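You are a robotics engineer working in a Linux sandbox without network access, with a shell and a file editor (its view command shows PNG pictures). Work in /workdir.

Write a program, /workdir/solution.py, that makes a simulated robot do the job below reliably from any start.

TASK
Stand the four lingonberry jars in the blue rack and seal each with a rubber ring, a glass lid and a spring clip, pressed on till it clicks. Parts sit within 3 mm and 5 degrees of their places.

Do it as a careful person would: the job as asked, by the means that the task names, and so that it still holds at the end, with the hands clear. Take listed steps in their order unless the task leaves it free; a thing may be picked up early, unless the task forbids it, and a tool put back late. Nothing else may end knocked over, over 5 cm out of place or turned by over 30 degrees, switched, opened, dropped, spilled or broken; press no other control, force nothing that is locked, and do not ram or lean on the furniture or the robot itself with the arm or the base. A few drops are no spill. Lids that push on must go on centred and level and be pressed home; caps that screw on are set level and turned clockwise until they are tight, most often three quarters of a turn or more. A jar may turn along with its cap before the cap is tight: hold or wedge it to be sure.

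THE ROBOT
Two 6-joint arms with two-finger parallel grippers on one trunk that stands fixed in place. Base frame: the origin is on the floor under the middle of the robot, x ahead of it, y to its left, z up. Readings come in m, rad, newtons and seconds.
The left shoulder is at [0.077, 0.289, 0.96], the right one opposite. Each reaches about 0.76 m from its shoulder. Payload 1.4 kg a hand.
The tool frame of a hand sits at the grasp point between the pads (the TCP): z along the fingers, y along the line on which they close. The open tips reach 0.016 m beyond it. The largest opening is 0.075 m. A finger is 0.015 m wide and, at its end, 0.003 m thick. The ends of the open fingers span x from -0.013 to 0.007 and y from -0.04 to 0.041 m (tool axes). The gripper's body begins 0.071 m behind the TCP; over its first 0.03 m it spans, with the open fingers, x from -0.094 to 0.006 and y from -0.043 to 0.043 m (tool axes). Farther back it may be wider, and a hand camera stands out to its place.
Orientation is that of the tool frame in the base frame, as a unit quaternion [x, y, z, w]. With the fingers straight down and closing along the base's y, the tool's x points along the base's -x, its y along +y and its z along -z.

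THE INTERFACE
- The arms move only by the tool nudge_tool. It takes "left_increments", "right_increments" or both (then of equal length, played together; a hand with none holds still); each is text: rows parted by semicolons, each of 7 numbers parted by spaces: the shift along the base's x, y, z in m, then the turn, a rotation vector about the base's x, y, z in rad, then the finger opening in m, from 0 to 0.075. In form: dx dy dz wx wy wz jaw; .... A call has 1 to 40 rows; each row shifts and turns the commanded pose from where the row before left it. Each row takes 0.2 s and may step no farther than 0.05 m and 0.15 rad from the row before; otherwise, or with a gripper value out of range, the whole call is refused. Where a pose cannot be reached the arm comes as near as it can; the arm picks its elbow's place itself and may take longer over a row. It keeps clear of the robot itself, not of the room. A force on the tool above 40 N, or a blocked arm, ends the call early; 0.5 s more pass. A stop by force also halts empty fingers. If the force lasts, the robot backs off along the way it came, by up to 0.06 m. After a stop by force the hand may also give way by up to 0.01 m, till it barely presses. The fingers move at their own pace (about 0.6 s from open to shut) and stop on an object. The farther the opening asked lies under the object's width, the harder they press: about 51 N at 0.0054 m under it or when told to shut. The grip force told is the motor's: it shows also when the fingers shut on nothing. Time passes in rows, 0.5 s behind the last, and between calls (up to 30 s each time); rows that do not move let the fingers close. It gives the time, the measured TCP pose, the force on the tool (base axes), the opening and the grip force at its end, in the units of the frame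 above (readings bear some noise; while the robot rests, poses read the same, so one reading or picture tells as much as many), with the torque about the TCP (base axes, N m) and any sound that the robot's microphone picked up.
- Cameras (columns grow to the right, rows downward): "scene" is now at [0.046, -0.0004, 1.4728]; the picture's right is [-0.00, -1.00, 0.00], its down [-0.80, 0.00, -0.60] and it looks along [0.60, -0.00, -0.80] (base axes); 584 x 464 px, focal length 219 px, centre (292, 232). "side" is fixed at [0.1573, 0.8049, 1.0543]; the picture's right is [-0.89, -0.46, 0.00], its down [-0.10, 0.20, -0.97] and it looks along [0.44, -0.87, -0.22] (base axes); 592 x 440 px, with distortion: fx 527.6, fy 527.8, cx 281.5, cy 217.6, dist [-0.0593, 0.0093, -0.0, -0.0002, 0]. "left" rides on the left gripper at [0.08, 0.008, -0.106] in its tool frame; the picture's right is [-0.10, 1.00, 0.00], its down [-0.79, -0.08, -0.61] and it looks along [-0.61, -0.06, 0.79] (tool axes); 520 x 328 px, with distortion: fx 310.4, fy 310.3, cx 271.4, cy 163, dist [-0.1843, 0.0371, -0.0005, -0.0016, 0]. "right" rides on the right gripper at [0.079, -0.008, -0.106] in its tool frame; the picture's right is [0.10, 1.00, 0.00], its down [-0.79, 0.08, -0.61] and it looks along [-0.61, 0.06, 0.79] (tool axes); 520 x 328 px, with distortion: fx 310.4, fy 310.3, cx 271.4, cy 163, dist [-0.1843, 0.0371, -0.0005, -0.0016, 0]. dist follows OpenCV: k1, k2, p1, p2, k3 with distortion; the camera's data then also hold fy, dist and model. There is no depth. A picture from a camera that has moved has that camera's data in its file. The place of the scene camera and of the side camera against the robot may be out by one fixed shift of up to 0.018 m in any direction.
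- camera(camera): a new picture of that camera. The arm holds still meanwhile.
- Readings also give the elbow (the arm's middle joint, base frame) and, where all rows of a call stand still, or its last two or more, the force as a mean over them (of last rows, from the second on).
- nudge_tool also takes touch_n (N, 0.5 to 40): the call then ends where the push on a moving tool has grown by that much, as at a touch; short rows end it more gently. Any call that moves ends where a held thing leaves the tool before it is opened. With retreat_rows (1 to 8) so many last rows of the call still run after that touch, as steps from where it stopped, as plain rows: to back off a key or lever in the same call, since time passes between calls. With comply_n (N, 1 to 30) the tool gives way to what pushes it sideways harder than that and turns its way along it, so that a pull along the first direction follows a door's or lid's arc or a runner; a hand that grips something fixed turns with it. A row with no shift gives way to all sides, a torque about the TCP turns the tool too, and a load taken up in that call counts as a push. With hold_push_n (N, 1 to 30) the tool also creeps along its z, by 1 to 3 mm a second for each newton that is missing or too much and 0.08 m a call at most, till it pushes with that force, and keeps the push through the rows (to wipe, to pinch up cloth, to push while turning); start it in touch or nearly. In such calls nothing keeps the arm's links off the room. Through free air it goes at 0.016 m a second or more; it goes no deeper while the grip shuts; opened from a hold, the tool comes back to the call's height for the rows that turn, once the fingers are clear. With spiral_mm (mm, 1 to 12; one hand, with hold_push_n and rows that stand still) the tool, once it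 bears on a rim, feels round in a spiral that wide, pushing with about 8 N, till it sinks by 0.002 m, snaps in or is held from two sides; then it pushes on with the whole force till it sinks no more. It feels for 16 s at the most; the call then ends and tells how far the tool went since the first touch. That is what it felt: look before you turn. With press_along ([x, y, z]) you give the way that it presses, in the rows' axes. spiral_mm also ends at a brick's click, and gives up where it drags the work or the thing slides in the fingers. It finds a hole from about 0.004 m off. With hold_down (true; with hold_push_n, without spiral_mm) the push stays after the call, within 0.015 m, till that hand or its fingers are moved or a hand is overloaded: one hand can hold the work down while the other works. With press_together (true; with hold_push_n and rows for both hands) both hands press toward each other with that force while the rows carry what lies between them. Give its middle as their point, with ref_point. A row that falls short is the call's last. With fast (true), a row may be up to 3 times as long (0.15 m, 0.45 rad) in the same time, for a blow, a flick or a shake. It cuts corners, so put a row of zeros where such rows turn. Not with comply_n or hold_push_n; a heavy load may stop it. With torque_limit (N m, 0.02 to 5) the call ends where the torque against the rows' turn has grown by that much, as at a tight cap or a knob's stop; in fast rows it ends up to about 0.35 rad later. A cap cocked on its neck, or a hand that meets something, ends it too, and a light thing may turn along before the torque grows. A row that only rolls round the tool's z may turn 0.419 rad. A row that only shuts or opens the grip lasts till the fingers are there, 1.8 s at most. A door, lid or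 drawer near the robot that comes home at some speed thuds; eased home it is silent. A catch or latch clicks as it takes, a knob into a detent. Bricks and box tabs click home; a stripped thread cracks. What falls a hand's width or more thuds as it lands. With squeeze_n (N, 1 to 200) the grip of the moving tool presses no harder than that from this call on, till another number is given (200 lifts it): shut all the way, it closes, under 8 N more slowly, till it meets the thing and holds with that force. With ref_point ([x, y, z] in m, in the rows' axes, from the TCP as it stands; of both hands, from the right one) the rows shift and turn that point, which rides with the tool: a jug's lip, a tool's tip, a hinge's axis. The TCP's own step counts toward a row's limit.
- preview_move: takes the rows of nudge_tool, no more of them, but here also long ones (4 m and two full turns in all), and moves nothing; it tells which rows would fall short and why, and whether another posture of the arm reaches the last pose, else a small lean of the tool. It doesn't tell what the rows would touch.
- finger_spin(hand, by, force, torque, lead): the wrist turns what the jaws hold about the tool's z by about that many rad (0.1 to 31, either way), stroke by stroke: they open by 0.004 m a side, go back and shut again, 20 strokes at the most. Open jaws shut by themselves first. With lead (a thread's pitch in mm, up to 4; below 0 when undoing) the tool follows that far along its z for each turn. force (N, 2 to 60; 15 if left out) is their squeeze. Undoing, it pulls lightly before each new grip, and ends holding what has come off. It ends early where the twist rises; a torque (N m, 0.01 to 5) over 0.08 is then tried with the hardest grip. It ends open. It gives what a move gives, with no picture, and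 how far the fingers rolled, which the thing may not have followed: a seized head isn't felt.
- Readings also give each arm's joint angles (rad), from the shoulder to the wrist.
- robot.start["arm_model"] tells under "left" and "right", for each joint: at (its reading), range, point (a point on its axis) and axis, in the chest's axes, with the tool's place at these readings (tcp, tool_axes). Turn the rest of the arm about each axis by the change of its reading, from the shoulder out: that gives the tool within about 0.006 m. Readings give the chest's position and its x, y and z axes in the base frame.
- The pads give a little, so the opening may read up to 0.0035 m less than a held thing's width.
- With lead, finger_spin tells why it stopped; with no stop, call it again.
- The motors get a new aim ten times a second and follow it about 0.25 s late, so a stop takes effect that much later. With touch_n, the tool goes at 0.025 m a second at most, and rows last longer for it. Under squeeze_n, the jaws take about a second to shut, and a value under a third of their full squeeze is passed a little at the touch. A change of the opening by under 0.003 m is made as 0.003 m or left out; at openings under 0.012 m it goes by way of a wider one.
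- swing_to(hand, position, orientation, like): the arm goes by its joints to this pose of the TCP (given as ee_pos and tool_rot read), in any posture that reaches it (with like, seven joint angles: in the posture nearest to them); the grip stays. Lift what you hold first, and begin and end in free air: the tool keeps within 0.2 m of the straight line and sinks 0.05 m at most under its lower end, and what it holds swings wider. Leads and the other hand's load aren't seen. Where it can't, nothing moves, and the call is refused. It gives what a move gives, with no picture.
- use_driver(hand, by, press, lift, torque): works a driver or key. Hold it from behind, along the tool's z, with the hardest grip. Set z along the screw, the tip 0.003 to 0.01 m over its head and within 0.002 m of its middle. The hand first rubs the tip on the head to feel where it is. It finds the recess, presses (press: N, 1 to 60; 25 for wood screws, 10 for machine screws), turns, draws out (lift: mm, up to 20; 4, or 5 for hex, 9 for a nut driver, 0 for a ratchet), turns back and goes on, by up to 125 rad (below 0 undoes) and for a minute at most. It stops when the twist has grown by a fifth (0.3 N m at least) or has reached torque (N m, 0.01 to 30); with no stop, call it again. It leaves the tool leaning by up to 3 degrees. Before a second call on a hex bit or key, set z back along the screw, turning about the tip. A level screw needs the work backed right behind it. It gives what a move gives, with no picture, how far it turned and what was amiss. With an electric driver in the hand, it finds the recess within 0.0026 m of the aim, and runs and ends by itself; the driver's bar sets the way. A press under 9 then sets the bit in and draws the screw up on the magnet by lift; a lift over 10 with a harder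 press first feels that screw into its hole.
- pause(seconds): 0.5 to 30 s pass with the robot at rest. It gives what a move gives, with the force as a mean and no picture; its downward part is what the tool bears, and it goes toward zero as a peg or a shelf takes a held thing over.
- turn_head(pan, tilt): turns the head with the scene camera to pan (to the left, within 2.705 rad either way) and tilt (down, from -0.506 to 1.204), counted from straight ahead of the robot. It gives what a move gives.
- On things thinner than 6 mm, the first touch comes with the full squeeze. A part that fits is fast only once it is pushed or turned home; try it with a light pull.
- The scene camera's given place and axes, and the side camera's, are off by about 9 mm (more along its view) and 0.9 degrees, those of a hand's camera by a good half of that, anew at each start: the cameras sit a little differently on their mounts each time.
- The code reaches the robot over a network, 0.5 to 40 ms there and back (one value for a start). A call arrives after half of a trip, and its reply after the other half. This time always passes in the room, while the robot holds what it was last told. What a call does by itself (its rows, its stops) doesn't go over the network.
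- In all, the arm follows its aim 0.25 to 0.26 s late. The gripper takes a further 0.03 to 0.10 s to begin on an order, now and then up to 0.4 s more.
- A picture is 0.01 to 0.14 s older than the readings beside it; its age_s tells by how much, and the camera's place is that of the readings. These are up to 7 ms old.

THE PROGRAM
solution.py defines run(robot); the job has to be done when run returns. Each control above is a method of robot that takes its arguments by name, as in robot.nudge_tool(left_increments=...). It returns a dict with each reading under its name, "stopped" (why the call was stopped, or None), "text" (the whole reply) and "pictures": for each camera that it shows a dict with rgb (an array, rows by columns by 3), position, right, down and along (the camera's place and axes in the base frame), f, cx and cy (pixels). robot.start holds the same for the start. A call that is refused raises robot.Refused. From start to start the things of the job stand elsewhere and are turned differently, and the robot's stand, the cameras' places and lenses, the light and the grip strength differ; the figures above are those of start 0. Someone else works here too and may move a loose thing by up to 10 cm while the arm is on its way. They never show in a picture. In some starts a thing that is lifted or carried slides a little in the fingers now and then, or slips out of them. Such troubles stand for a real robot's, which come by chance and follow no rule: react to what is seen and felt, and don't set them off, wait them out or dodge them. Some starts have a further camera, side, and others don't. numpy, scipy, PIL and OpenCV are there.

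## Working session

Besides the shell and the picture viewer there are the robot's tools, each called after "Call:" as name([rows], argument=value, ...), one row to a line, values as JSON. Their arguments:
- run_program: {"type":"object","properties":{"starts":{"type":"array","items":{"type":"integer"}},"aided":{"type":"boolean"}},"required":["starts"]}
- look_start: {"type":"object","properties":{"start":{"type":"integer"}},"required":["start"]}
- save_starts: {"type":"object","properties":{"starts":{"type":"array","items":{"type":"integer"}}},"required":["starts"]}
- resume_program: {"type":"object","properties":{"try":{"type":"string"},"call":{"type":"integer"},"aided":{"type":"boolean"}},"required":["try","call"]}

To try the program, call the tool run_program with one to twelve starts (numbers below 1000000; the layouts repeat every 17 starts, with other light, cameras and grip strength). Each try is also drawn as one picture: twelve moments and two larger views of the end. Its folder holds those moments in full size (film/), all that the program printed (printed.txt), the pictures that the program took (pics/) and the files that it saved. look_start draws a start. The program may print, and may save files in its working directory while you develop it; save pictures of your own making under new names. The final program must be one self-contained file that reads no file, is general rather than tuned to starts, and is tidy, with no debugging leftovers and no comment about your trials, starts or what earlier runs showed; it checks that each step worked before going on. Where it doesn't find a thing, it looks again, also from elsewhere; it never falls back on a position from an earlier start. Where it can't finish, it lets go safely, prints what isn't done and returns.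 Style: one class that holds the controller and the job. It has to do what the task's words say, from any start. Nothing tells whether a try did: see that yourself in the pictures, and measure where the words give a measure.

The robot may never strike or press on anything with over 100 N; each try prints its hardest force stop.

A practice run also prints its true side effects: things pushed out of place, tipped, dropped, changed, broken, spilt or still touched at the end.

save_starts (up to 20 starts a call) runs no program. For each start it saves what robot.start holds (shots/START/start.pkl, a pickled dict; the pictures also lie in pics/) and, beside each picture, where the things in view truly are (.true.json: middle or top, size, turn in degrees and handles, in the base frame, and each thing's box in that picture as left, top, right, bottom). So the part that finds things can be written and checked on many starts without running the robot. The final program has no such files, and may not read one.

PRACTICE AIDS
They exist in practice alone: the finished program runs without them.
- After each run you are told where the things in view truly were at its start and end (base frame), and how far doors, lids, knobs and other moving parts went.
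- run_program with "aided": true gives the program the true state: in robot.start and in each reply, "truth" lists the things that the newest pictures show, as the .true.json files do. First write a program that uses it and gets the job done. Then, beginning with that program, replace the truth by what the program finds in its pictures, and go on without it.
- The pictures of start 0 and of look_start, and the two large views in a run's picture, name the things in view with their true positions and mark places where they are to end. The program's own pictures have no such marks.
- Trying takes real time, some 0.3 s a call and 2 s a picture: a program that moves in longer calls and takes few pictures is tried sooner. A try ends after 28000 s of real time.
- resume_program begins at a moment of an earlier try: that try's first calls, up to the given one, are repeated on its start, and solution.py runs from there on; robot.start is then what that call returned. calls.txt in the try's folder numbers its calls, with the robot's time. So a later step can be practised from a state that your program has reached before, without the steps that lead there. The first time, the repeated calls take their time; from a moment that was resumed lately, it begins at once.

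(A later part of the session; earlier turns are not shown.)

View /workdir/v/a.png

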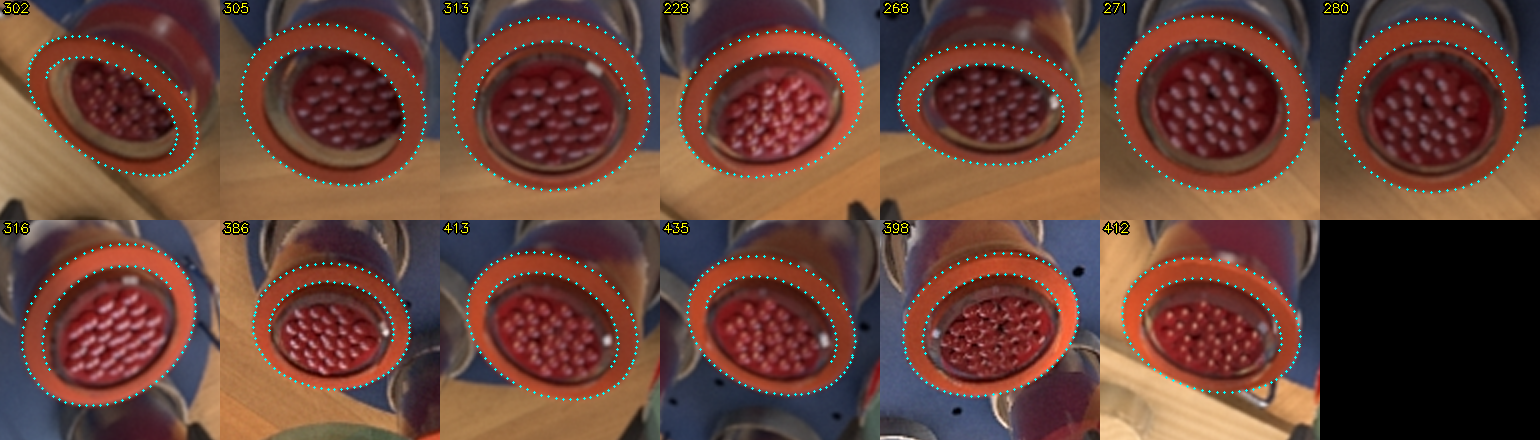

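```bash
cd /workdir && ls && wc -l src/* && cat build.sh && cat src/a_base.py
```

```text
__pycache__
an1.py
an2.py
an3.py
build.sh
cal0.pkl
cal0.py
cal1.py
cal2.pkl
cal2.py
ck
dev.py
dev2.py
dev3.py
ds.py
fing0.py
job.py
kin0.py
kin1.py
last.sh
lay.py
lying.pkl
m1.py
mont.py
old
pics
plt.py
runs
rx.py
shots
solution.py
src
start0
sv.py
t0.py
t1.py
t10.py
t11.py
t12.py
t13.py
t14.py
t15.py
t16.py
t17.py
t18.py
t19.py
t2.py
t20.py
t3.py
t4.py
t5.py
t6.py
t7.py
t8.py
t9.py
up.py
v
vis0.py
wrap.py
  527 src/a_base.py
  230 src/b_vis.py
  360 src/c_arm.py
  115 src/d_find.py
  115 src/d_plan.py
  142 src/d_take.py
  119 src/d_zput.py
   75 src/d_zzjob.py
 1683 total
#!/bin/bash
cd /workdir; cat src/a_base.py src/b_vis.py src/c_arm.py $(ls src/d_*.py 2>/dev/null) > job.py; python3 -m py_compile job.py
"""Stands four jars in a rack and seals each with a rubber ring, a glass lid and a spring clip."""
from itertools import permutations, product
from types import SimpleNamespace as Record

import cv2
import numpy as np

X, Y, UP = np.eye(3)
FINGERS_DOWN = np.diag([-1.0, 1.0, -1.0])
DEG = np.pi / 180
MM = 0.001

# The arm: link lengths, joint ranges, and the joints' dead bands (rad) and stiffness (N m per rad).
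UPPER_ARM, FOREARM, FOREARM_BEND, WRIST = 0.264, np.hypot(0.245, 0.06), np.arctan2(0.06, 0.245), 0.074
WRIST_TO_TCP = np.array([0.044, 0.0, 0.1663])
JOINT_LOW = np.array([-2.5, -1.53, 0.04, -1.53, 0.04, -2.05])
JOINT_HIGH = np.array([2.5, 2.05, 3.05, 1.53, 3.1, 2.05])
DEAD_BAND = np.array([0.005, 0.016, -0.012, 0.011, 0.009, 0.007])
STIFFNESS = np.array([80.0, 80.0, 80.0, 10.0, 10.0, 10.0])
FADE = (1.7, 1.5, 1.3, 1.15, 1.0, 0.85, 0.7)

# The hand in its tool frame. A finger's outline is (x, thickness, z), round from the back of the pad.
OPEN = 0.075
FINGER = MM * np.array([(-35.9, 0, -30), (-29.2, 0, -20), (-22.4, 0, -10), (-16, 0, 0), (-9.4, 0, 8), (-1.9, 0, 16),
                        (9, 0, 16), (9, 2.7, 16), (9, 4.7, 5), (9, 6.2, -5), (9, 8.8, -15), (9, 13.2, -25),
                        (9, 17.3, -35), (9, 21.4, -45)])
FINGER_ROOT = MM * np.array([(-63, 0, -38), (-94, 0, -50), (-94, 22, -68), (9, 22, -68), (9, 0, -68)])
PAD, PAD_END, PIVOT = MM * np.array([(2.5, 0.0, 9.0), (4.0, 0.0, 13.0), (1.0, 0.0, 3.0)])
LEANS = np.arange(-10, 41, 5) * DEG
PALM = MM * np.array([(x, y, -68) for x in (-100, 6) for y in (-64, 64)])
HAND = MM * np.array([(x, y, z) for x in (-94, -60, -27, 6) for y in (-55, -18, 18, 55) for z in (-71, -101)]
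                     + [(88 + x, y, -117 + z) for x in (-20, 0, 20) for y in (-22, 0, 22) for z in (-20, 0, 20)]
                     + [(x, 0, -125) for x in (20, 45)])
BASE_FRONT, BASE_TOP = 0.170, 0.890

# Heights in the base frame, and the rack.
TABLE, BOARD, ON_PUCK, PLATE = 0.740, 0.750, 0.766, 0.746
PLATE_RADIUS, WELL_OFFSET, RIM_OUTER, RIM_INNER, RIM_HEIGHT = 0.110, 0.050, 0.0317, 0.0278, 0.014

# The parts in the order in which they go on. Heights count from a part's underside: `seat` is where that lies in the
# finished rack, `top` the height of its most telling outline, `tips` that of the fingertips that hold it, and `hover`
# how far over its seat it is clear of what lies below, and `caught` how far over it a part that stops has met something.
# `approach` and `widths` are the hand's opening before and in the grip, `sides` where it is gripped (0: across its
# middle), and `sure` is the least score that shows the part is there.
PARTS = {"jar": Record(seat=0.7475, top=0.061, tips=0.047, hover=0.028, caught=0.0065, approach=OPEN, widths=(0.049, 0.062),
                       sides=(0,), force=25, sure=0.5),
         "ring": Record(seat=0.812, top=0.002, tips=-0.005, hover=0.024, caught=None, approach=0.018, widths=(0.002, 0.011),
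                        sides=(-1, 1), force=200, sure=0.62),
         "lid": Record(seat=0.8145, top=0.011, tips=0.003, hover=0.02, caught=0.005, approach=OPEN, widths=(0.049, 0.059),
                       sides=(0,), force=20, sure=0.62),
         "clip": Record(seat=0.8045, top=0.026, tips=0.030, hover=0.036, caught=0.014, approach=0.05, widths=(0.01, 0.018),
                        sides=(0,), force=15, sure=0.54)}
NECK_TOP = 0.8205

# How far a jar on its side may be expected to shift and turn from a guessed pose: its outline says little of its slope.
ON_ITS_SIDE = [0.005, 0.005, 0.002, 0.01, 0.01, 0.1]

# A move that costs more than this is not made.
AWKWARD = 60

# A ring: the radius of its wall's middle, the opening that just pinches it, and how it hangs when it is off its seat.
WALL, RING_PINCH, HANG_SHIFT, HANG_SLOPE = 0.025, 0.0568, 0.009, 0.6


# ---------------------------------------------------------------- geometry

def turn(vector):
    """The rotation matrix of a rotation vector."""
    return cv2.Rodrigues(np.asarray(vector, float))[0]


def turn_between(first, second):
    """The rotation vector, in base axes, that takes one orientation to another."""
    return cv2.Rodrigues(second @ first.T)[0].ravel()


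def from_quaternion(quaternion):
    sine = np.linalg.norm(quaternion[:3])
    return turn(np.asarray(quaternion[:3]) / max(sine, 1e-9) * 2 * np.arctan2(sine, quaternion[3]))


def unit(vectors):
    return vectors / (np.linalg.norm(vectors, axis=-1, keepdims=True) + 1e-12)


def flat(vector):
    return np.array([vector[0], vector[1], 0.0])


def apart(first, second):
    """The horizontal distance between two points."""
    return np.hypot(first[0] - second[0], first[1] - second[1])


def angle_between(first, second):
    return np.arccos(np.clip(first @ second, -1, 1))


def tilt_to(axis):
    """The smallest rotation that takes the vertical to this axis."""
    return turn(unit(np.cross(UP, axis)) * angle_between(UP, axis))


def circle(count, radius=1.0, height=0.0):
    angles = np.arange(count) * 2 * np.pi / count
    return np.stack([radius * np.cos(angles), radius * np.sin(angles), np.full(count, height)], 1)


def hand_frame(yaw, lean):
    """Fingers down, leaning by `lean` toward the direction `yaw`, with the camera behind them."""
    return turn(UP * yaw) @ turn(-Y * lean) @ FINGERS_DOWN


def across(yaw):
    """The direction in which the fingers close at this yaw."""
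    return np.array([-np.sin(yaw), np.cos(yaw), 0.0])


def grasp_pose(tips, position, axis, yaw, lean, side=0):
    """The tool pose that holds a part with its axis through the middle of the pads or, with a side, by its wall there.
    A wall that slopes across the fingers is met half way."""
    hand, pad = hand_frame(yaw, lean), PAD_END if side else PAD
    tilt = tilt_to(unit(axis - 0.5 * abs(side) * (axis @ across(yaw)) * across(yaw)))
    height = tips + np.max((pad - FINGER[5:7]) @ hand[2])
    return position + side * WALL * tilt_to(axis) @ across(yaw) + tilt @ (UP * height - hand @ pad), tilt @ hand


def tips_height(position, frame):
    return position[2] + np.min(FINGER[5:7] @ frame[2])


def solve(residual, x, spread, scale, rounds=2):
    """Robust Gauss-Newton fit of x, which is expected within `spread` of zero."""
    for _ in range(rounds):
        errors = residual(x)
        slopes = np.stack([(residual(x + 0.01 * step) - errors) / 0.01 for step in np.diag(spread)], 1)
        weights = 1 / (scale ** 2 + errors ** 2)
        normal = slopes.T @ (slopes * weights[:, None]) + np.eye(len(x))
        x = x - spread * np.linalg.solve(normal, slopes.T @ (weights * errors) + x / spread)
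    return x


# ---------------------------------------------------------------- kinematics (side: +1 left, -1 right)

def shoulder(side):
    return np.array([0.06, 0.3 * side, 0.96])


def bearing(side, point):
    offset = point - shoulder(side)
    return np.arctan2(offset[1], offset[0])


def chain(side, q):
    """The places of shoulder, elbow, wrist and hand, and the tool's orientation."""
    slope = q[1] + q[2] - np.pi / 2
    pitch = slope + q[3] - np.pi / 2
    swing = turn(UP * -side * q[0])
    links = [(0.02, 0, 0), (UPPER_ARM * np.sin(q[1]), 0, UPPER_ARM * np.cos(q[1])),
             (FOREARM * np.cos(FOREARM_BEND - slope), 0, FOREARM * np.sin(FOREARM_BEND - slope)),
             (-WRIST * np.sin(pitch), 0, -WRIST * np.cos(pitch))]
    frame = swing @ turn(Y * pitch) @ turn(X * side * (q[4] - np.pi / 2)) @ turn(UP * side * q[5]) @ FINGERS_DOWN
    return shoulder(side) + np.cumsum(links, 0) @ swing.T, frame


def forward(side, q):
    places, frame = chain(side, q)
    return places[3] + frame @ WRIST_TO_TCP, frame


def inverse(side, position, frame):
    """The joint angles for a tool pose, and how much farther the elbow could stretch."""
    hand = position - frame @ WRIST_TO_TCP - shoulder(side)
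    swing = np.arctan2(hand[1], hand[0])
    local = turn(UP * -swing) @ frame @ FINGERS_DOWN
    pitch = np.arctan2(local[0, 2], local[2, 2])
    out = np.hypot(hand[0], hand[1]) + WRIST * np.sin(pitch) - 0.02
    high = hand[2] + WRIST * np.cos(pitch)
    span = np.hypot(out, high)
    cosine = (span ** 2 + UPPER_ARM ** 2 - FOREARM ** 2) / (2 * span * UPPER_ARM)
    upper = np.arctan2(high, out) + np.arccos(np.clip(cosine, -1, 1))
    slope = FOREARM_BEND - np.arctan2(high - UPPER_ARM * np.sin(upper), out - UPPER_ARM * np.cos(upper))
    q = [-side * swing, np.pi / 2 - upper, slope + upper, np.pi / 2 + pitch - slope,
         np.pi / 2 - side * np.arcsin(np.clip(local[1, 2], -1, 1)), side * np.arctan2(local[1, 0], local[1, 1])]
    return np.array(q), UPPER_ARM + FOREARM - span


def weight_torques(side, q):
    """Roughly what each joint bears of the arm's own weight, in units of 10 N m."""
    places, frame = chain(side, q)
    swing = turn(UP * -side * q[0])
    pitch = q[1] + q[2] + q[3] - np.pi
    axes = np.array([UP, swing[:, 1], swing[:, 1], swing[:, 1], side * swing @ turn(Y * pitch)[:, 0], -side * frame[:, 2]])
    centres = np.array([places[:2].mean(0), places[1:3].mean(0), places[3], places[3] + 0.06 * frame[:, 2]])
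    borne = np.array([1.3, 1.0, 0.45, 0.9]) * (np.arange(6)[:, None] <= np.array([1, 2, 3, 5]))
    levers = borne @ centres - borne.sum(1)[:, None] * places[[0, 0, 1, 2, 3, 3]]
    return 0.981 * (levers[:, 0] * axes[:, 1] - levers[:, 1] * axes[:, 0])


def joint_errors(side, q, flaws):
    """How far the links lie from the motors' readings. flaws: six offsets, six compliances, the base's shift."""
    return flaws[:6] + flaws[6:12] * weight_torques(side, q)


def true_pose(side, q, flaws):
    position, frame = forward(side, q + joint_errors(side, q, flaws))
    return position + flaws[12:], frame


def pad_moves(side, q):
    """How the middle of the pads moves with each joint."""
    places = [position + frame @ PAD for position, frame in (forward(side, q + step) for step in 1e-4 * np.eye(7, 6))]
    return (np.array(places[:6]) - places[6]) / 1e-4


def dither(side, q):
    """A joint step that breaks every joint's friction while the pads nearly stay where they are."""
    moves = pad_moves(side, q)
    step = DEAD_BAND.copy()
    step[1] += 0.035 * max(np.linalg.norm(moves[0]) - 0.3, 0)
    step[4] *= -np.sign(moves[0] @ moves[4])
    step[3] *= -np.sign(moves[3] @ (step[1:3] @ moves[1:3]))
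    return step


# ---------------------------------------------------------------- pictures

def make_view(picture):
    return Record(rgb=np.asarray(picture["rgb"], np.float32), origin=np.array(picture["position"], float),
                  axes=np.array([picture["right"], picture["down"], picture["along"]], float).T,
                  focal=np.array([picture["f"], picture.get("fy", picture["f"])]),
                  centre=np.array([picture["cx"], picture["cy"]], float),
                  lens=np.array(picture.get("dist", np.zeros(5)), float),
                  hidden=np.zeros(np.shape(picture["rgb"])[:2], np.uint8))


def changed(record, **fields):
    return Record(**{**vars(record), **fields})


def project(view, points):
    local = (points - view.origin) @ view.axes
    x, y = np.moveaxis(local[..., :2] / np.maximum(local[..., 2:], 0.01), -1, 0)
    k1, k2, p1, p2, k3 = view.lens
    r2 = np.minimum(x * x + y * y, 2.5)
    radial = 1 + r2 * (k1 + r2 * (k2 + r2 * k3))
    bent = [x * radial + 2 * p1 * x * y + p2 * (r2 + 2 * x * x), y * radial + p1 * (r2 + 2 * y * y) + 2 * p2 * x * y]
    return np.stack(bent, -1) * view.focal + view.centre


def on_level(view, pixels, height):
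    """Where the rays through these pixels meet a horizontal plane."""
    pixels = np.asarray(pixels, float)
    plain = cv2.undistortPointsIter(((pixels - view.centre) / view.focal).reshape(-1, 1, 2), np.eye(3), view.lens,
                                    None, None, (cv2.TERM_CRITERIA_COUNT, 20, 0)).reshape(pixels.shape)
    rays = np.concatenate([plain, np.ones_like(plain[..., :1])], -1) @ view.axes.T
    return view.origin + rays * (height - view.origin[2]) / np.minimum(rays[..., 2:], -0.01)


def sample(image, pixels):
    grid = np.clip(pixels, -9, 9999).reshape(-1, pixels.shape[-2], 2).astype(np.float32)
    values = cv2.remap(image, grid, None, cv2.INTER_LINEAR, borderMode=cv2.BORDER_REPLICATE)
    return values.reshape(pixels.shape[:-1] + image.shape[2:])


def in_sight(view, pixels):
    rows, columns = view.hidden.shape
    inside = (pixels.min(-1) > 3) & (pixels[..., 0] < columns - 4) & (pixels[..., 1] < rows - 4)
    return inside & (sample(view.hidden, pixels) == 0)


def paint(mask, view, points):
    """Fills the outline of a convex body."""
    pixels = np.clip(project(view, points), -4000, 4000).round().astype(np.int32)
    cv2.fillConvexPoly(mask, cv2.convexHull(pixels), 255)


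def find_edges(view, pixels, normals, reach, tone):
    """Looks along each normal for the place where `tone` falls most (without one: where the colour changes most).
    Gives how far along it lies, and how strong it is."""
    steps = np.arange(-reach - 4, reach + 4.1, 0.5)
    across = normals[:, ::-1] * (-1, 1)
    lines = pixels[:, None] + normals[:, None] * steps[:, None]
    colours = sum(sample(view.rgb, lines + across[:, None] * shift) for shift in (-1, 0, 1)) / 3
    if tone is None:
        levels = np.log(colours + 15)
        falls = np.linalg.norm(levels[:, 5:-11] - levels[:, 11:-5], axis=2)
    else:
        levels = tone(colours)
        falls = levels[:, 4:-12] - levels[:, 12:-4]
    each = np.arange(len(pixels))
    best = np.argmax(falls * (1 - 0.3 * (steps[8:-8] / reach) ** 2), 1)
    near = best[:, None] + np.arange(4, 13)
    change = unit(colours[each, best + 4] - colours[each, best + 12])
    slopes = np.einsum("ntc,nc->nt", colours[each[:, None], near - 1] - colours[each[:, None], near + 1], change)
    weights = np.maximum(slopes - 0.5 * slopes.max(1, keepdims=True), 0) + 1e-9
    offsets = (weights * steps[near]).sum(1) / weights.sum(1)
    return offsets, falls[each, best] * in_sight(view, pixels + normals * offsets[:, None])


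def trace(view, outline, position, frame, reach):
    """Finds a body's edges near where they should be. `outline(eye)` gives, in the body's own frame, curves as
    (points, tangents, tone, least strength); a curve runs anticlockwise round its inside as the eye sees it."""
    found = []
    for points, tangents, tone, least in outline((view.origin - position) @ frame):
        pixels = project(view, position + points @ frame.T)
        along = unit(project(view, position + (points + 1e-4 * unit(tangents)) @ frame.T) - pixels)
        normals = along[:, ::-1] * (-1, 1)
        seen = in_sight(view, pixels) if len(points) else np.zeros(0, bool)
        if seen.any():
            offsets, strength = find_edges(view, pixels[seen], normals[seen], reach, tone)
            found.append((points[seen], pixels[seen] + normals[seen] * offsets[:, None], normals[seen], offsets,
                          strength > least))
    if not found:
        return Record(points=np.zeros((0, 3)), pixels=np.zeros((0, 2)), normals=np.zeros((0, 2)), seen=0, hits=0)
    points, pixels, normals, offsets, good = (np.concatenate(column) for column in zip(*found))
    return Record(points=points[good], pixels=pixels[good], normals=normals[good], seen=len(good),
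                  hits=np.sum(good & (np.abs(offsets) < 1.2)))


def align(views, outline, position, frame, spread, reaches):
    """Moves a body from a guessed pose till its outline lies on the edges in the pictures. `spread` is how far it may
    be expected to shift and turn. Gives the pose, the count of outline points in sight, and the share that fit."""
    x = np.zeros(6)
    for reach in reaches:
        traces = [trace(view, outline, position + x[:3], turn(x[3:]) @ frame, reach) for view in views]

        def residual(x):
            moved = turn(x[3:]) @ frame
            return np.concatenate([((project(view, position + x[:3] + edges.points @ moved.T) - edges.pixels)
                                    * edges.normals).sum(1) for view, edges in zip(views, traces)])

        x = solve(residual, x, np.asarray(spread, float), max(reach / 4, 0.6))
    position, frame = position + x[:3], turn(x[3:]) @ frame
    traces = [trace(view, outline, position, frame, 2) for view in views]
    seen = sum(edges.seen for edges in traces)
    return Record(position=position, frame=frame, seen=seen, fit=sum(edges.hits for edges in traces) / max(seen, 1))


def blobs(mask, least):
    """The pixels of each patch in a mask that has at least this area, largest first."""
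    count, labels, stats, _ = cv2.connectedComponentsWithStats(mask.astype(np.uint8))
    order = [i for i in np.argsort(-stats[:, 4]) if i and stats[i, 4] >= least]
    return [np.argwhere(labels == i)[:, ::-1] for i in order]


def darkness(colours):
    return -np.log(colours.max(-1) + 15)


def blueness(colours):
    return np.log((colours[..., 2] + 12) / (colours[..., 0] + 12))


# ---------------------------------------------------------------- outlines

def finger_outline(opening):
    pieces = [(a + (b - a) * share, b - a) for a, b in zip(FINGER, FINGER[1:]) for share in (0.15, 0.38, 0.62, 0.85)]
    points, tangents = (np.array(column) for column in zip(*pieces))
    curves = [((points + Y * opening / 2) * (1, side, 1), -side * tangents * (1, side, 1), darkness, 0.3)
              for side in (-1, 1)]
    return lambda eye: curves


def finger_points(opening):
    return [(np.vstack([FINGER, FINGER_ROOT]) + Y * opening / 2) * (1, side, 1) for side in (-1, 1)]


def well_places():
    return [WELL_OFFSET * np.array([x, y, 0.0]) for x in (-1, 1) for y in (-1, 1)]


def plate_outline(eye):
    round_ = circle(90)
    far = (PLATE_RADIUS * round_ - eye)[:, :2] * round_[:, :2] @ (1, 1) > 0
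    return [(PLATE_RADIUS * round_ + UP * np.where(far, 0, TABLE - PLATE)[:, None], np.cross(UP, round_), blueness, 0.25)]


def rack_outline(eye):
    """The plate's far edge and both sides of each rim, from the middle of the plate's top."""
    round_ = circle(90)
    round_ = round_[(PLATE_RADIUS * round_ - eye)[:, :2] * round_[:, :2] @ (1, 1) > 0]
    curves = [(PLATE_RADIUS * round_, np.cross(UP, round_), blueness, 0.25)]
    round_ = circle(36)
    for radius, sense in ((RIM_OUTER, -1), (RIM_INNER, 1)):
        points = np.vstack([well + radius * round_ for well in well_places()])
        outward = np.tile(round_, (4, 1))
        raised = sense * ((points - eye) * outward).sum(1) < 0
        curves.append((points + UP * RIM_HEIGHT * raised[:, None], sense * np.cross(UP, outward), blueness, 0.25))
    return curves


def cylinder(radius, bottom, top, count=12):
    return np.vstack([circle(count, radius, bottom), circle(count, radius, top)])


# Each part's bulk in its own frame, whose origin is the middle of its underside.
BODY = {"jar": cylinder(0.029, 0, 0.073), "ring": cylinder(0.029, 0, 0.004), "lid": cylinder(0.028, 0, 0.013),
        "clip": cylinder(0.036, 0, 0.045)}


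def drum(eye, radius, bottom, top, creases=False, spacing=0.004):
    """Points and tangents on an upright cylinder's silhouette, and on its near rims if `creases`."""
    round_ = circle(int(2 * np.pi * radius / spacing) + 8)
    side_seen = round_ @ eye > radius
    points, tangents, outward = [], [], []
    for height, sense in ((bottom, -1), (top, 1)):
        end_seen = sense * (eye[2] - height) > 0
        keep = (side_seen | end_seen) if creases else (side_seen != end_seen)
        points.append(radius * round_[keep] + UP * height)
        tangents.append(np.cross(UP, round_[keep]))
        outward.append(round_[keep] if end_seen else np.tile(UP * sense, (keep.sum(), 1)))
    if np.hypot(*eye[:2]) > 1.5 * radius:
        heights = np.arange(bottom + spacing / 2, top, spacing)[:, None]
        for sense in (-1, 1):
            out = turn(UP * sense * np.arccos(radius / np.hypot(*eye[:2]))) @ unit(flat(eye))
            points.append(radius * out + UP * heights)
            tangents.append(UP + 0 * heights)
            outward.append(out + 0 * heights)
    points, tangents, outward = np.vstack(points), np.vstack(tangents), np.vstack(outward)
    return points, tangents * np.sign((np.cross(tangents, outward) * (points - eye)).sum(1))[:, None]


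def crossing(eye, points, height):
    """Where the line from each point to the eye passes this height; far away if it doesn't."""
    share = (height - points[:, 2:]) / (eye[2] - points[:, 2:] + 1e-9)
    return np.where((share > 1e-3) & (share < 1), points + (eye - points) * share, 9.0)


def unless_behind(eye, curve, *drums):
    """The part of a curve that no drum (radius, bottom, top) hides."""
    points, tangents = curve
    seen = np.ones(len(points), bool)
    for radius, bottom, top in drums:
        for height in np.linspace(bottom, top, int((top - bottom) / 0.005) + 2):
            seen &= np.linalg.norm(crossing(eye, points, height)[:, :2], axis=1) > radius - 0.0002
    return points[seen], tangents[seen]


def hoop(eye, radius, height, spacing=0.004):
    round_ = circle(int(2 * np.pi * radius / spacing) + 8)
    return radius * round_ + UP * height, np.cross(UP, round_) * np.sign(eye[2] - height)


def redness(colours):
    return np.log((colours[..., 0] + 12) / (colours[..., 1] + 12))


def greenness(colours):
    return -redness(colours)


# Drums are (radius, bottom, top) in their part's frame. A clip's leg is a strip along a profile of (radius, 0, height).
FRUIT, HEAP = MM * np.array([(24.1, 4.9, 55.0), (18.2, 55.0, 67.2)])
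FLANGE, GLASS = MM * np.array([(29.0, 60.0, 63.1), (26.4, 1.3, 60.0)])
RING, RING_HOLE = MM * np.array([28.5, 0.6, 2.6]), 0.0226
LID = MM * np.array([27.5, 1.0, 11.3])
KNOB, HUB = MM * np.array([(7.6, 32.2, 44.1), (11.0, 26.5, 27.5)])
LEG, LEG_SIDE = MM * np.array([(11.0, 0, 25.8), (28.1, 0, 25.8), (30.8, 0, 23.0), (30.1, 0, 2.9), (33.9, 0, 0)]), 0.0046


def only(keep, curve):
    return curve[0][keep], curve[1][keep]


def jar_outline(eye):
    """From above, the glass and the fruit's top; from the side, where the glass hardly shows, the fruit alone."""
    if eye[2] - HEAP[2] > 0.4 * np.hypot(*eye[:2]):
        return [(*unless_behind(eye, drum(eye, *FLANGE), FRUIT, HEAP), None, 0.05),
                (*unless_behind(eye, drum(eye, *GLASS), FLANGE), None, 0.05),
                (*unless_behind(eye, hoop(eye, FRUIT[0], FRUIT[2], 0.003), HEAP), redness, 0.06),
                (*hoop(eye, HEAP[0], HEAP[2], 0.003), redness, 0.06)]
    fruit, heap = drum(eye, *FRUIT, spacing=0.003), drum(eye, *HEAP, spacing=0.003)
    beside_heap = np.abs(fruit[0] @ unit(np.cross(UP, eye))) > HEAP[0]
    base = hoop(eye, GLASS[0], GLASS[1], 0.0015)
    base_shows = (base[0] @ flat(eye) > 0.3 * GLASS[0] * np.hypot(*eye[:2])) & (eye[2] < -0.15 * np.hypot(*eye[:2]))
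    return [(*only(beside_heap | (fruit[0][:, 2] < FRUIT[2] - 1e-4), fruit), redness, 0.06),
            (*unless_behind(eye, only(heap[0][:, 2] > HEAP[1] + 1e-4, heap), FRUIT), redness, 0.06),
            (*only(base_shows, base), None, 0.12)]


def lid_outline(eye):
    return [(*hoop(eye, LID[0], LID[2], 0.003), greenness, 0.05),
            (*unless_behind(eye, drum(eye, LID[0], 0, LID[1]), (LID[0], 0.003, LID[2])), None, 0.05)]


def ring_outline(eye):
    """The outside, and the near edge of the hole: a peg or a jar's neck may hide the far one."""
    inner, tangents = hoop(eye, RING_HOLE, RING[2] if eye[2] > 0 else RING[1], 0.003)
    near = (inner - eye)[:, :2] * inner[:, :2] @ (1, 1) < 0.2 * RING_HOLE * np.hypot(*eye[:2])
    return [(*drum(eye, *RING, spacing=0.003), redness, 0.08), (inner[near], -tangents[near], redness, 0.08)]


def clip_outline(eye):
    strip = [(a + (b - a) * share + Y * LEG_SIDE * side, b - a) for a, b, count in zip(LEG, LEG[1:], (7, 1, 3, 2))
             for share in (np.arange(count) + 0.5) / count for side in (-1, 1)]
    strip += [(corner + Y * LEG_SIDE * share, Y) for corner in LEG[1:] for share in (-0.4, 0.4)]
    points, tangents = (np.array(column) for column in zip(*strip))
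    turns = [turn(UP * i * 2 * np.pi / 3) for i in range(3)]
    points, tangents = np.vstack([points @ each.T for each in turns]), np.vstack([tangents @ each.T for each in turns])
    covered = np.zeros(len(points), bool)
    for each in turns:
        over = crossing(eye, points, LEG[1, 2]) @ each
        covered |= (over[:, 0] > 0) & (over[:, 0] < LEG[2, 0]) & (np.abs(over[:, 1]) < LEG_SIDE) & (points[:, 2] < LEG[2, 2])
    return [(*unless_behind(eye, only(~covered, (points, tangents)), KNOB, HUB), None, 0.04),
            (*unless_behind(eye, hoop(eye, *HUB[:2]), KNOB), None, 0.04),
            (*drum(eye, *KNOB, creases=True, spacing=0.003), None, 0.04)]


def stack_outline(count):
    """A jar with the first parts on it: `count` is 1 for the jar alone, 2 with its ring, 3 with the lid as well."""
    ring_at, lid_at = (UP * (PARTS[kind].seat - PARTS["jar"].seat) for kind in ("ring", "lid"))

    def outline(eye):
        if count == 1:
            return jar_outline(eye)
        rim, tangents = drum(eye - ring_at, *RING, spacing=0.002)
        curves = [unless_behind(eye, drum(eye, *GLASS), (FLANGE[0], FLANGE[1], lid_at[2])), (rim + ring_at, tangents)]
        if count == 2:
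            return [(*curve, None, 0.05) for curve in curves + [hoop(eye, HEAP[0], HEAP[2], 0.003)]]
        return [(*unless_behind(eye, curve, (LID[0], lid_at[2], lid_at[2] + LID[2])), None, 0.05) for curve in curves] + [
            (*hoop(eye, LID[0], lid_at[2] + LID[2], 0.002), greenness, 0.05)]

    return outline


OUTLINE = {"jar": jar_outline, "ring": ring_outline, "lid": lid_outline, "clip": clip_outline}
```

```bash
cd /workdir && cat src/b_vis.py
```

```text
# ---------------------------------------------------------------- finding things

def blue_disc(view, near, within):
    """The middle of the blue patch that best matches the rack's plate, or None."""
    blue = (blueness(cv2.GaussianBlur(view.rgb, (0, 0), 1)) > 0.15) & (view.hidden == 0)
    blue = cv2.morphologyEx(cv2.morphologyEx(blue.astype(np.uint8), cv2.MORPH_OPEN, np.ones((3, 3))),
                            cv2.MORPH_CLOSE, np.ones((5, 5)))
    options = []
    for pixels in blobs(blue, 400):
        rim = on_level(view, cv2.convexHull(pixels.astype(np.int32))[:, 0], PLATE)[:, :2].astype(np.float32)
        middle, radius = cv2.minEnclosingCircle(rim / MM)
        middle = np.r_[np.array(middle) * MM, PLATE]
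        mismatch = abs(radius * MM / PLATE_RADIUS - 1) + abs(cv2.contourArea(rim) / (np.pi * PLATE_RADIUS ** 2) - 1)
        if apart(middle, near) < within and mismatch < 0.7:
            options.append((mismatch + apart(middle, near), middle))
    return min(options, key=lambda option: option[0])[1] if options else None


def find_rack(view, near):
    """The full pose of the empty rack in a picture whose own pose is still rough, or None."""
    middle = blue_disc(view, near, 0.15)
    if middle is None:
        return None
    plate = align([view], plate_outline, middle, np.eye(3), [0.02] * 3 + [0.05, 0.05, 0.001], (20, 12, 8, 5))
    rims = np.vstack([well + circle(24, (RIM_INNER + RIM_OUTER) / 2, RIM_HEIGHT) for well in well_places()])
    blurred = blueness(cv2.GaussianBlur(view.rgb, (0, 0), 2))
    frames = [plate.frame @ turn(UP * yaw) for yaw in np.arange(-45, 45, 3) * DEG]
    frame = min(frames, key=lambda frame: sample(blurred, project(view, plate.position + rims @ frame.T)).mean())
    found = align([view], rack_outline, plate.position, frame, [0.02] * 3 + [0.1] * 3, (10, 7, 5, 3, 2, 2))
    return found if found.fit > 0.55 and found.seen > 150 else None


def edge_field(view):
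    """For each pixel, the direction of its edge as a doubled angle, scaled from 0 (no edge) to 1 (a clear one)."""
    if not hasattr(view, "field"):
        levels = np.log(view.rgb + 15)
        grey = levels.mean(2, keepdims=True)
        bands = np.dstack([cv2.GaussianBlur(grey, (0, 0), 0.8), 2 * cv2.GaussianBlur(levels - grey, (0, 0), 1.1)])
        across, down = cv2.Sobel(bands, -1, 1, 0), cv2.Sobel(bands, -1, 0, 1)
        power = (across ** 2 + down ** 2).sum(2)
        field = np.dstack([(across ** 2 - down ** 2).sum(2), 2 * (across * down).sum(2)])
        view.field = field / (power + 3 * np.median(power[view.hidden == 0]) + 1e-4)[..., None]
    return view.field * (view.hidden == 0)[..., None]


def template(view, outline, position, frame):
    """A body's outline in a picture: its pixels, and what the edge field should be there."""
    curves = outline((view.origin - position) @ frame)
    points, tangents = np.vstack([curve[0] for curve in curves]), np.vstack([curve[1] for curve in curves])
    pixels = project(view, position + points @ frame.T)
    along = unit(project(view, position + (points + 1e-4 * unit(tangents)) @ frame.T) - pixels)
    return pixels, np.stack([along[:, 1] ** 2 - along[:, 0] ** 2, -2 * along[:, 0] * along[:, 1]], 1)


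def agreement(views, outline, position, frame):
    """How well the pictures' edges run along a body's outline: about 0 by chance, 1 at best."""
    total, count = 0.0, 0.0
    for view in views:
        pixels, wanted = template(view, outline, position, frame)
        seen = in_sight(view, pixels)
        total += (sample(edge_field(view), pixels) * wanted)[seen].sum()
        count += seen.sum() + 0.3 * (~seen).sum()
    return total / count


def slide_over(view, outline, poses, radius):
    """Shifts the outline of each pose over the picture. Gives (agreement, position, frame) at its best shift, best first."""
    pad = 200
    field = cv2.copyMakeBorder(cv2.GaussianBlur(edge_field(view), (0, 0), 1), pad, pad, pad, pad, cv2.BORDER_CONSTANT)
    found = []
    for position, frame in poses:
        middle = position + frame[:, 2] * 0.02
        reach = int(min(radius * view.focal[0] / np.linalg.norm(middle - view.origin), 80)) + 1
        pixels, wanted = template(view, outline, position, frame)
        scores = np.zeros((2 * reach + 1, 2 * reach + 1), np.float32)
        for (column, row), weights in zip(pixels.round().astype(int) + pad - reach, wanted.astype(np.float32)):
            patch = field[max(row, 0):row + len(scores), max(column, 0):column + len(scores)]
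            if patch.shape[:2] == scores.shape:
                scores += patch @ weights
        shift = np.array(np.unravel_index(scores.argmax(), scores.shape))[::-1] - reach
        moved = on_level(view, project(view, middle) + shift, middle[2]) - middle
        found.append((scores.max() / len(pixels), position + moved, frame))
    return sorted(found, key=lambda option: -option[0])


def resting_poses(kind, place):
    """The ways in which a part may rest near this place: level, astride a board's edge, or on its side."""
    place = flat(place)
    if kind == "ring":
        return ([(place + UP * height, np.eye(3)) for height in (ON_PUCK, BOARD, TABLE)]
                + [(place + UP * ON_PUCK, turn(axis * tilt * DEG)) for tilt in (14, 30) for axis in circle(tilt // 2)])
    lean = {"jar": 14, "lid": 17, "clip": 12}[kind] * DEG
    stances = [(place + UP * height, np.eye(3)) for height in (BOARD, TABLE)]
    stances += [(place + UP * (TABLE + 0.007), turn(axis * lean)) for axis in circle(8 if kind == "lid" else 6)]
    if kind == "clip":
        return [(position, frame @ turn(UP * yaw)) for position, frame in stances for yaw in np.arange(0, 120, 10) * DEG]
    if kind == "jar":
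        stances = [(place + UP * position[2] - flat(frame[:, 2]) * 0.06, frame) for position, frame in stances]
        stances += [(place + UP * (height + 0.027) - flat(axis) * 0.036, tilt_to(unit(axis + UP * 0.04)))
                    for axis in circle(30) for height in (TABLE, BOARD)]
    return stances


def is_level(frame):
    return frame[2, 2] > np.cos(6 * DEG)


def levelled(frame):
    return tilt_to(frame[:, 2]).T @ frame


def top_of(thing):
    return thing.position + thing.frame[:, 2] * PARTS[thing.kind].top


def middle_of(thing):
    return thing.position + thing.frame @ BODY[thing.kind].mean(0) if is_lying(thing) else top_of(thing)


def is_lying(thing):
    return thing.kind == "jar" and thing.frame[2, 2] < 0.5


def is_on_peg(thing):
    return thing.kind == "ring" and abs(thing.position[2] - ON_PUCK) < 0.008


def is_stuck(thing):
    """Whether a ring sits on its peg so that no finger gets inside it."""
    return is_on_peg(thing) and (is_level(thing.frame) or thing.missed)


def points_of(thing):
    return thing.position + BODY[thing.kind] @ thing.frame.T


def fit_part(views, kind, position, frame, spread, outline=None):
    """Aligns a part's outline and scores how well it fits."""
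    outline = outline or OUTLINE[kind]
    found = align(views, outline, position, frame, spread, (4, 3, 2, 2))
    found.kind, found.score = kind, np.sqrt(max(agreement(views, outline, found.position, found.frame), 0) * found.fit)
    return found


def locate(view, kind, poses, radius, tries=5):
    """The best fit of a part among these poses, each shifted by up to `radius`. A level one is preferred."""
    ranked = slide_over(view, OUTLINE[kind], poses, radius)
    level = [option for option in ranked[tries:] if is_level(option[2])]
    options = [fit_part([view], kind, position, frame, [0.005] * 3 + [0.1] * 3 if frame[2, 2] > 0.5 else ON_ITS_SIDE)
               for _, position, frame in ranked[:tries] + level[:1]]
    return max(options, key=lambda found: found.score + 0.05 * is_level(found.frame))


def at_rest(views, found, heights, outline=None):
    """Fits a level part again, knowing that it stands at one of these heights."""
    height = min(heights, key=lambda height: abs(height - found.position[2]))
    if not is_level(found.frame) or abs(height - found.position[2]) > 0.008:
        return found
    top, eye, rise = top_of(found), views[-1].origin, PARTS[found.kind].top
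    position = eye + (top - eye) * (height + rise - eye[2]) / (top[2] - eye[2]) - UP * rise
    return fit_part(views, found.kind, position, levelled(found.frame), [0.005, 0.005, 0.0003, 0.003, 0.003, 0.1], outline)


def has_colour(view, found):
    """Whether a jar's fruit shows red, and a lid green, where the fit has them."""
    if found.kind not in ("jar", "lid"):
        return True
    points = cylinder(0.012, 0.055, 0.066) if found.kind == "jar" else cylinder(0.0255, 0.011, 0.011)
    pixels = project(view, found.position + points @ found.frame.T)
    red = redness(sample(view.rgb, pixels))[in_sight(view, pixels)]
    return len(red) > 8 and (np.percentile(red, 85) > 0.5 if found.kind == "jar" else np.percentile(red, 40) < 0.12)


def is_credible(view, found):
    return found.score > PARTS[found.kind].sure and has_colour(view, found)


def from_above(view, height):
    """The picture as a map of the table at this height, 2 mm to a cell: the cells' places, colours, and which are seen."""
    places = np.dstack([*np.meshgrid(np.arange(0.15, 0.8, 0.002), np.arange(-0.7, 0.7, 0.002), indexing="ij")])
    places = np.dstack([places, np.full(places.shape[:2], height)])
    pixels = project(view, places)
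    offsets = places - view.origin
    facing = (unit(offsets) @ view.axes[:, 2] > 0.6) & (unit(offsets)[..., 2] < -0.55)
    return places, sample(view.rgb, pixels), in_sight(view, pixels) & facing


def band_mean(values, seen, inner, outer):
    """The mean of a map's seen cells between two distances, in mm, from each cell."""
    distance = 2 * np.hypot(*np.mgrid[-25:26, -25:26])
    band = ((distance >= inner) & (distance <= outer)).astype(np.float32)
    weight = cv2.filter2D(seen.astype(np.float32), -1, band)
    return cv2.filter2D((values * seen).astype(np.float32), -1, band) / np.maximum(weight, 1)


def clip_likeness(colours, seen):
    """How well a map's edges form a clip's hub and three arms round each cell."""
    field = edge_field(Record(rgb=colours, hidden=(~seen).astype(np.uint8)))
    above = Record(origin=UP * 10, axes=np.array([Y, X, -UP]).T, focal=np.full(2, 5000.0), centre=np.full(2, 20.0),
                   lens=np.zeros(5))
    best = np.zeros(seen.shape, np.float32)
    for yaw in np.arange(0, 120, 10) * DEG:
        pixels, wanted = template(above, clip_outline, np.zeros(3), turn(UP * yaw))
        top = (np.abs(np.linalg.norm(pixels - 20, axis=1) - 9.5) < 4.3)
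        kernel = np.zeros((41, 41, 2), np.float32)
        np.add.at(kernel, tuple(pixels[top].round().astype(int).T[::-1]), wanted[top] / top.sum())
        best = np.maximum(best, sum(cv2.filter2D(field[..., i], -1, kernel[..., i]) for i in (0, 1)))
    return best


def suspects(view, kind):
    """The places on the table that look most like a part of this kind."""
    places, colours, seen = from_above(view, {"jar": 0.795, "ring": 0.765, "lid": 0.757, "clip": 0.772}[kind])
    if not seen.any():
        return []
    red = np.clip(redness(colours), -0.15, 1.1)
    if kind == "jar":
        likeness = band_mean(red, seen, 0, 15) - band_mean(red, seen, 38, 50) - 0.25
    elif kind == "ring":
        likeness = band_mean(red, seen, 22, 28) - np.maximum(band_mean(red, seen, 0, 17), band_mean(red, seen, 33, 39)) - 0.12
    elif kind == "lid":
        likeness = band_mean(red, seen, 32, 40) - band_mean(red, seen, 0, 26) - 0.02
        likeness *= band_mean(blueness(colours), seen, 0, 26) < 0.35
    else:
        likeness = clip_likeness(colours, seen) - 0.2
    likeness = likeness * seen
    peaks = (likeness > 0) & (likeness == cv2.dilate(likeness, np.ones((35, 35))))
    return list(places[peaks][np.argsort(-likeness[peaks])])
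```

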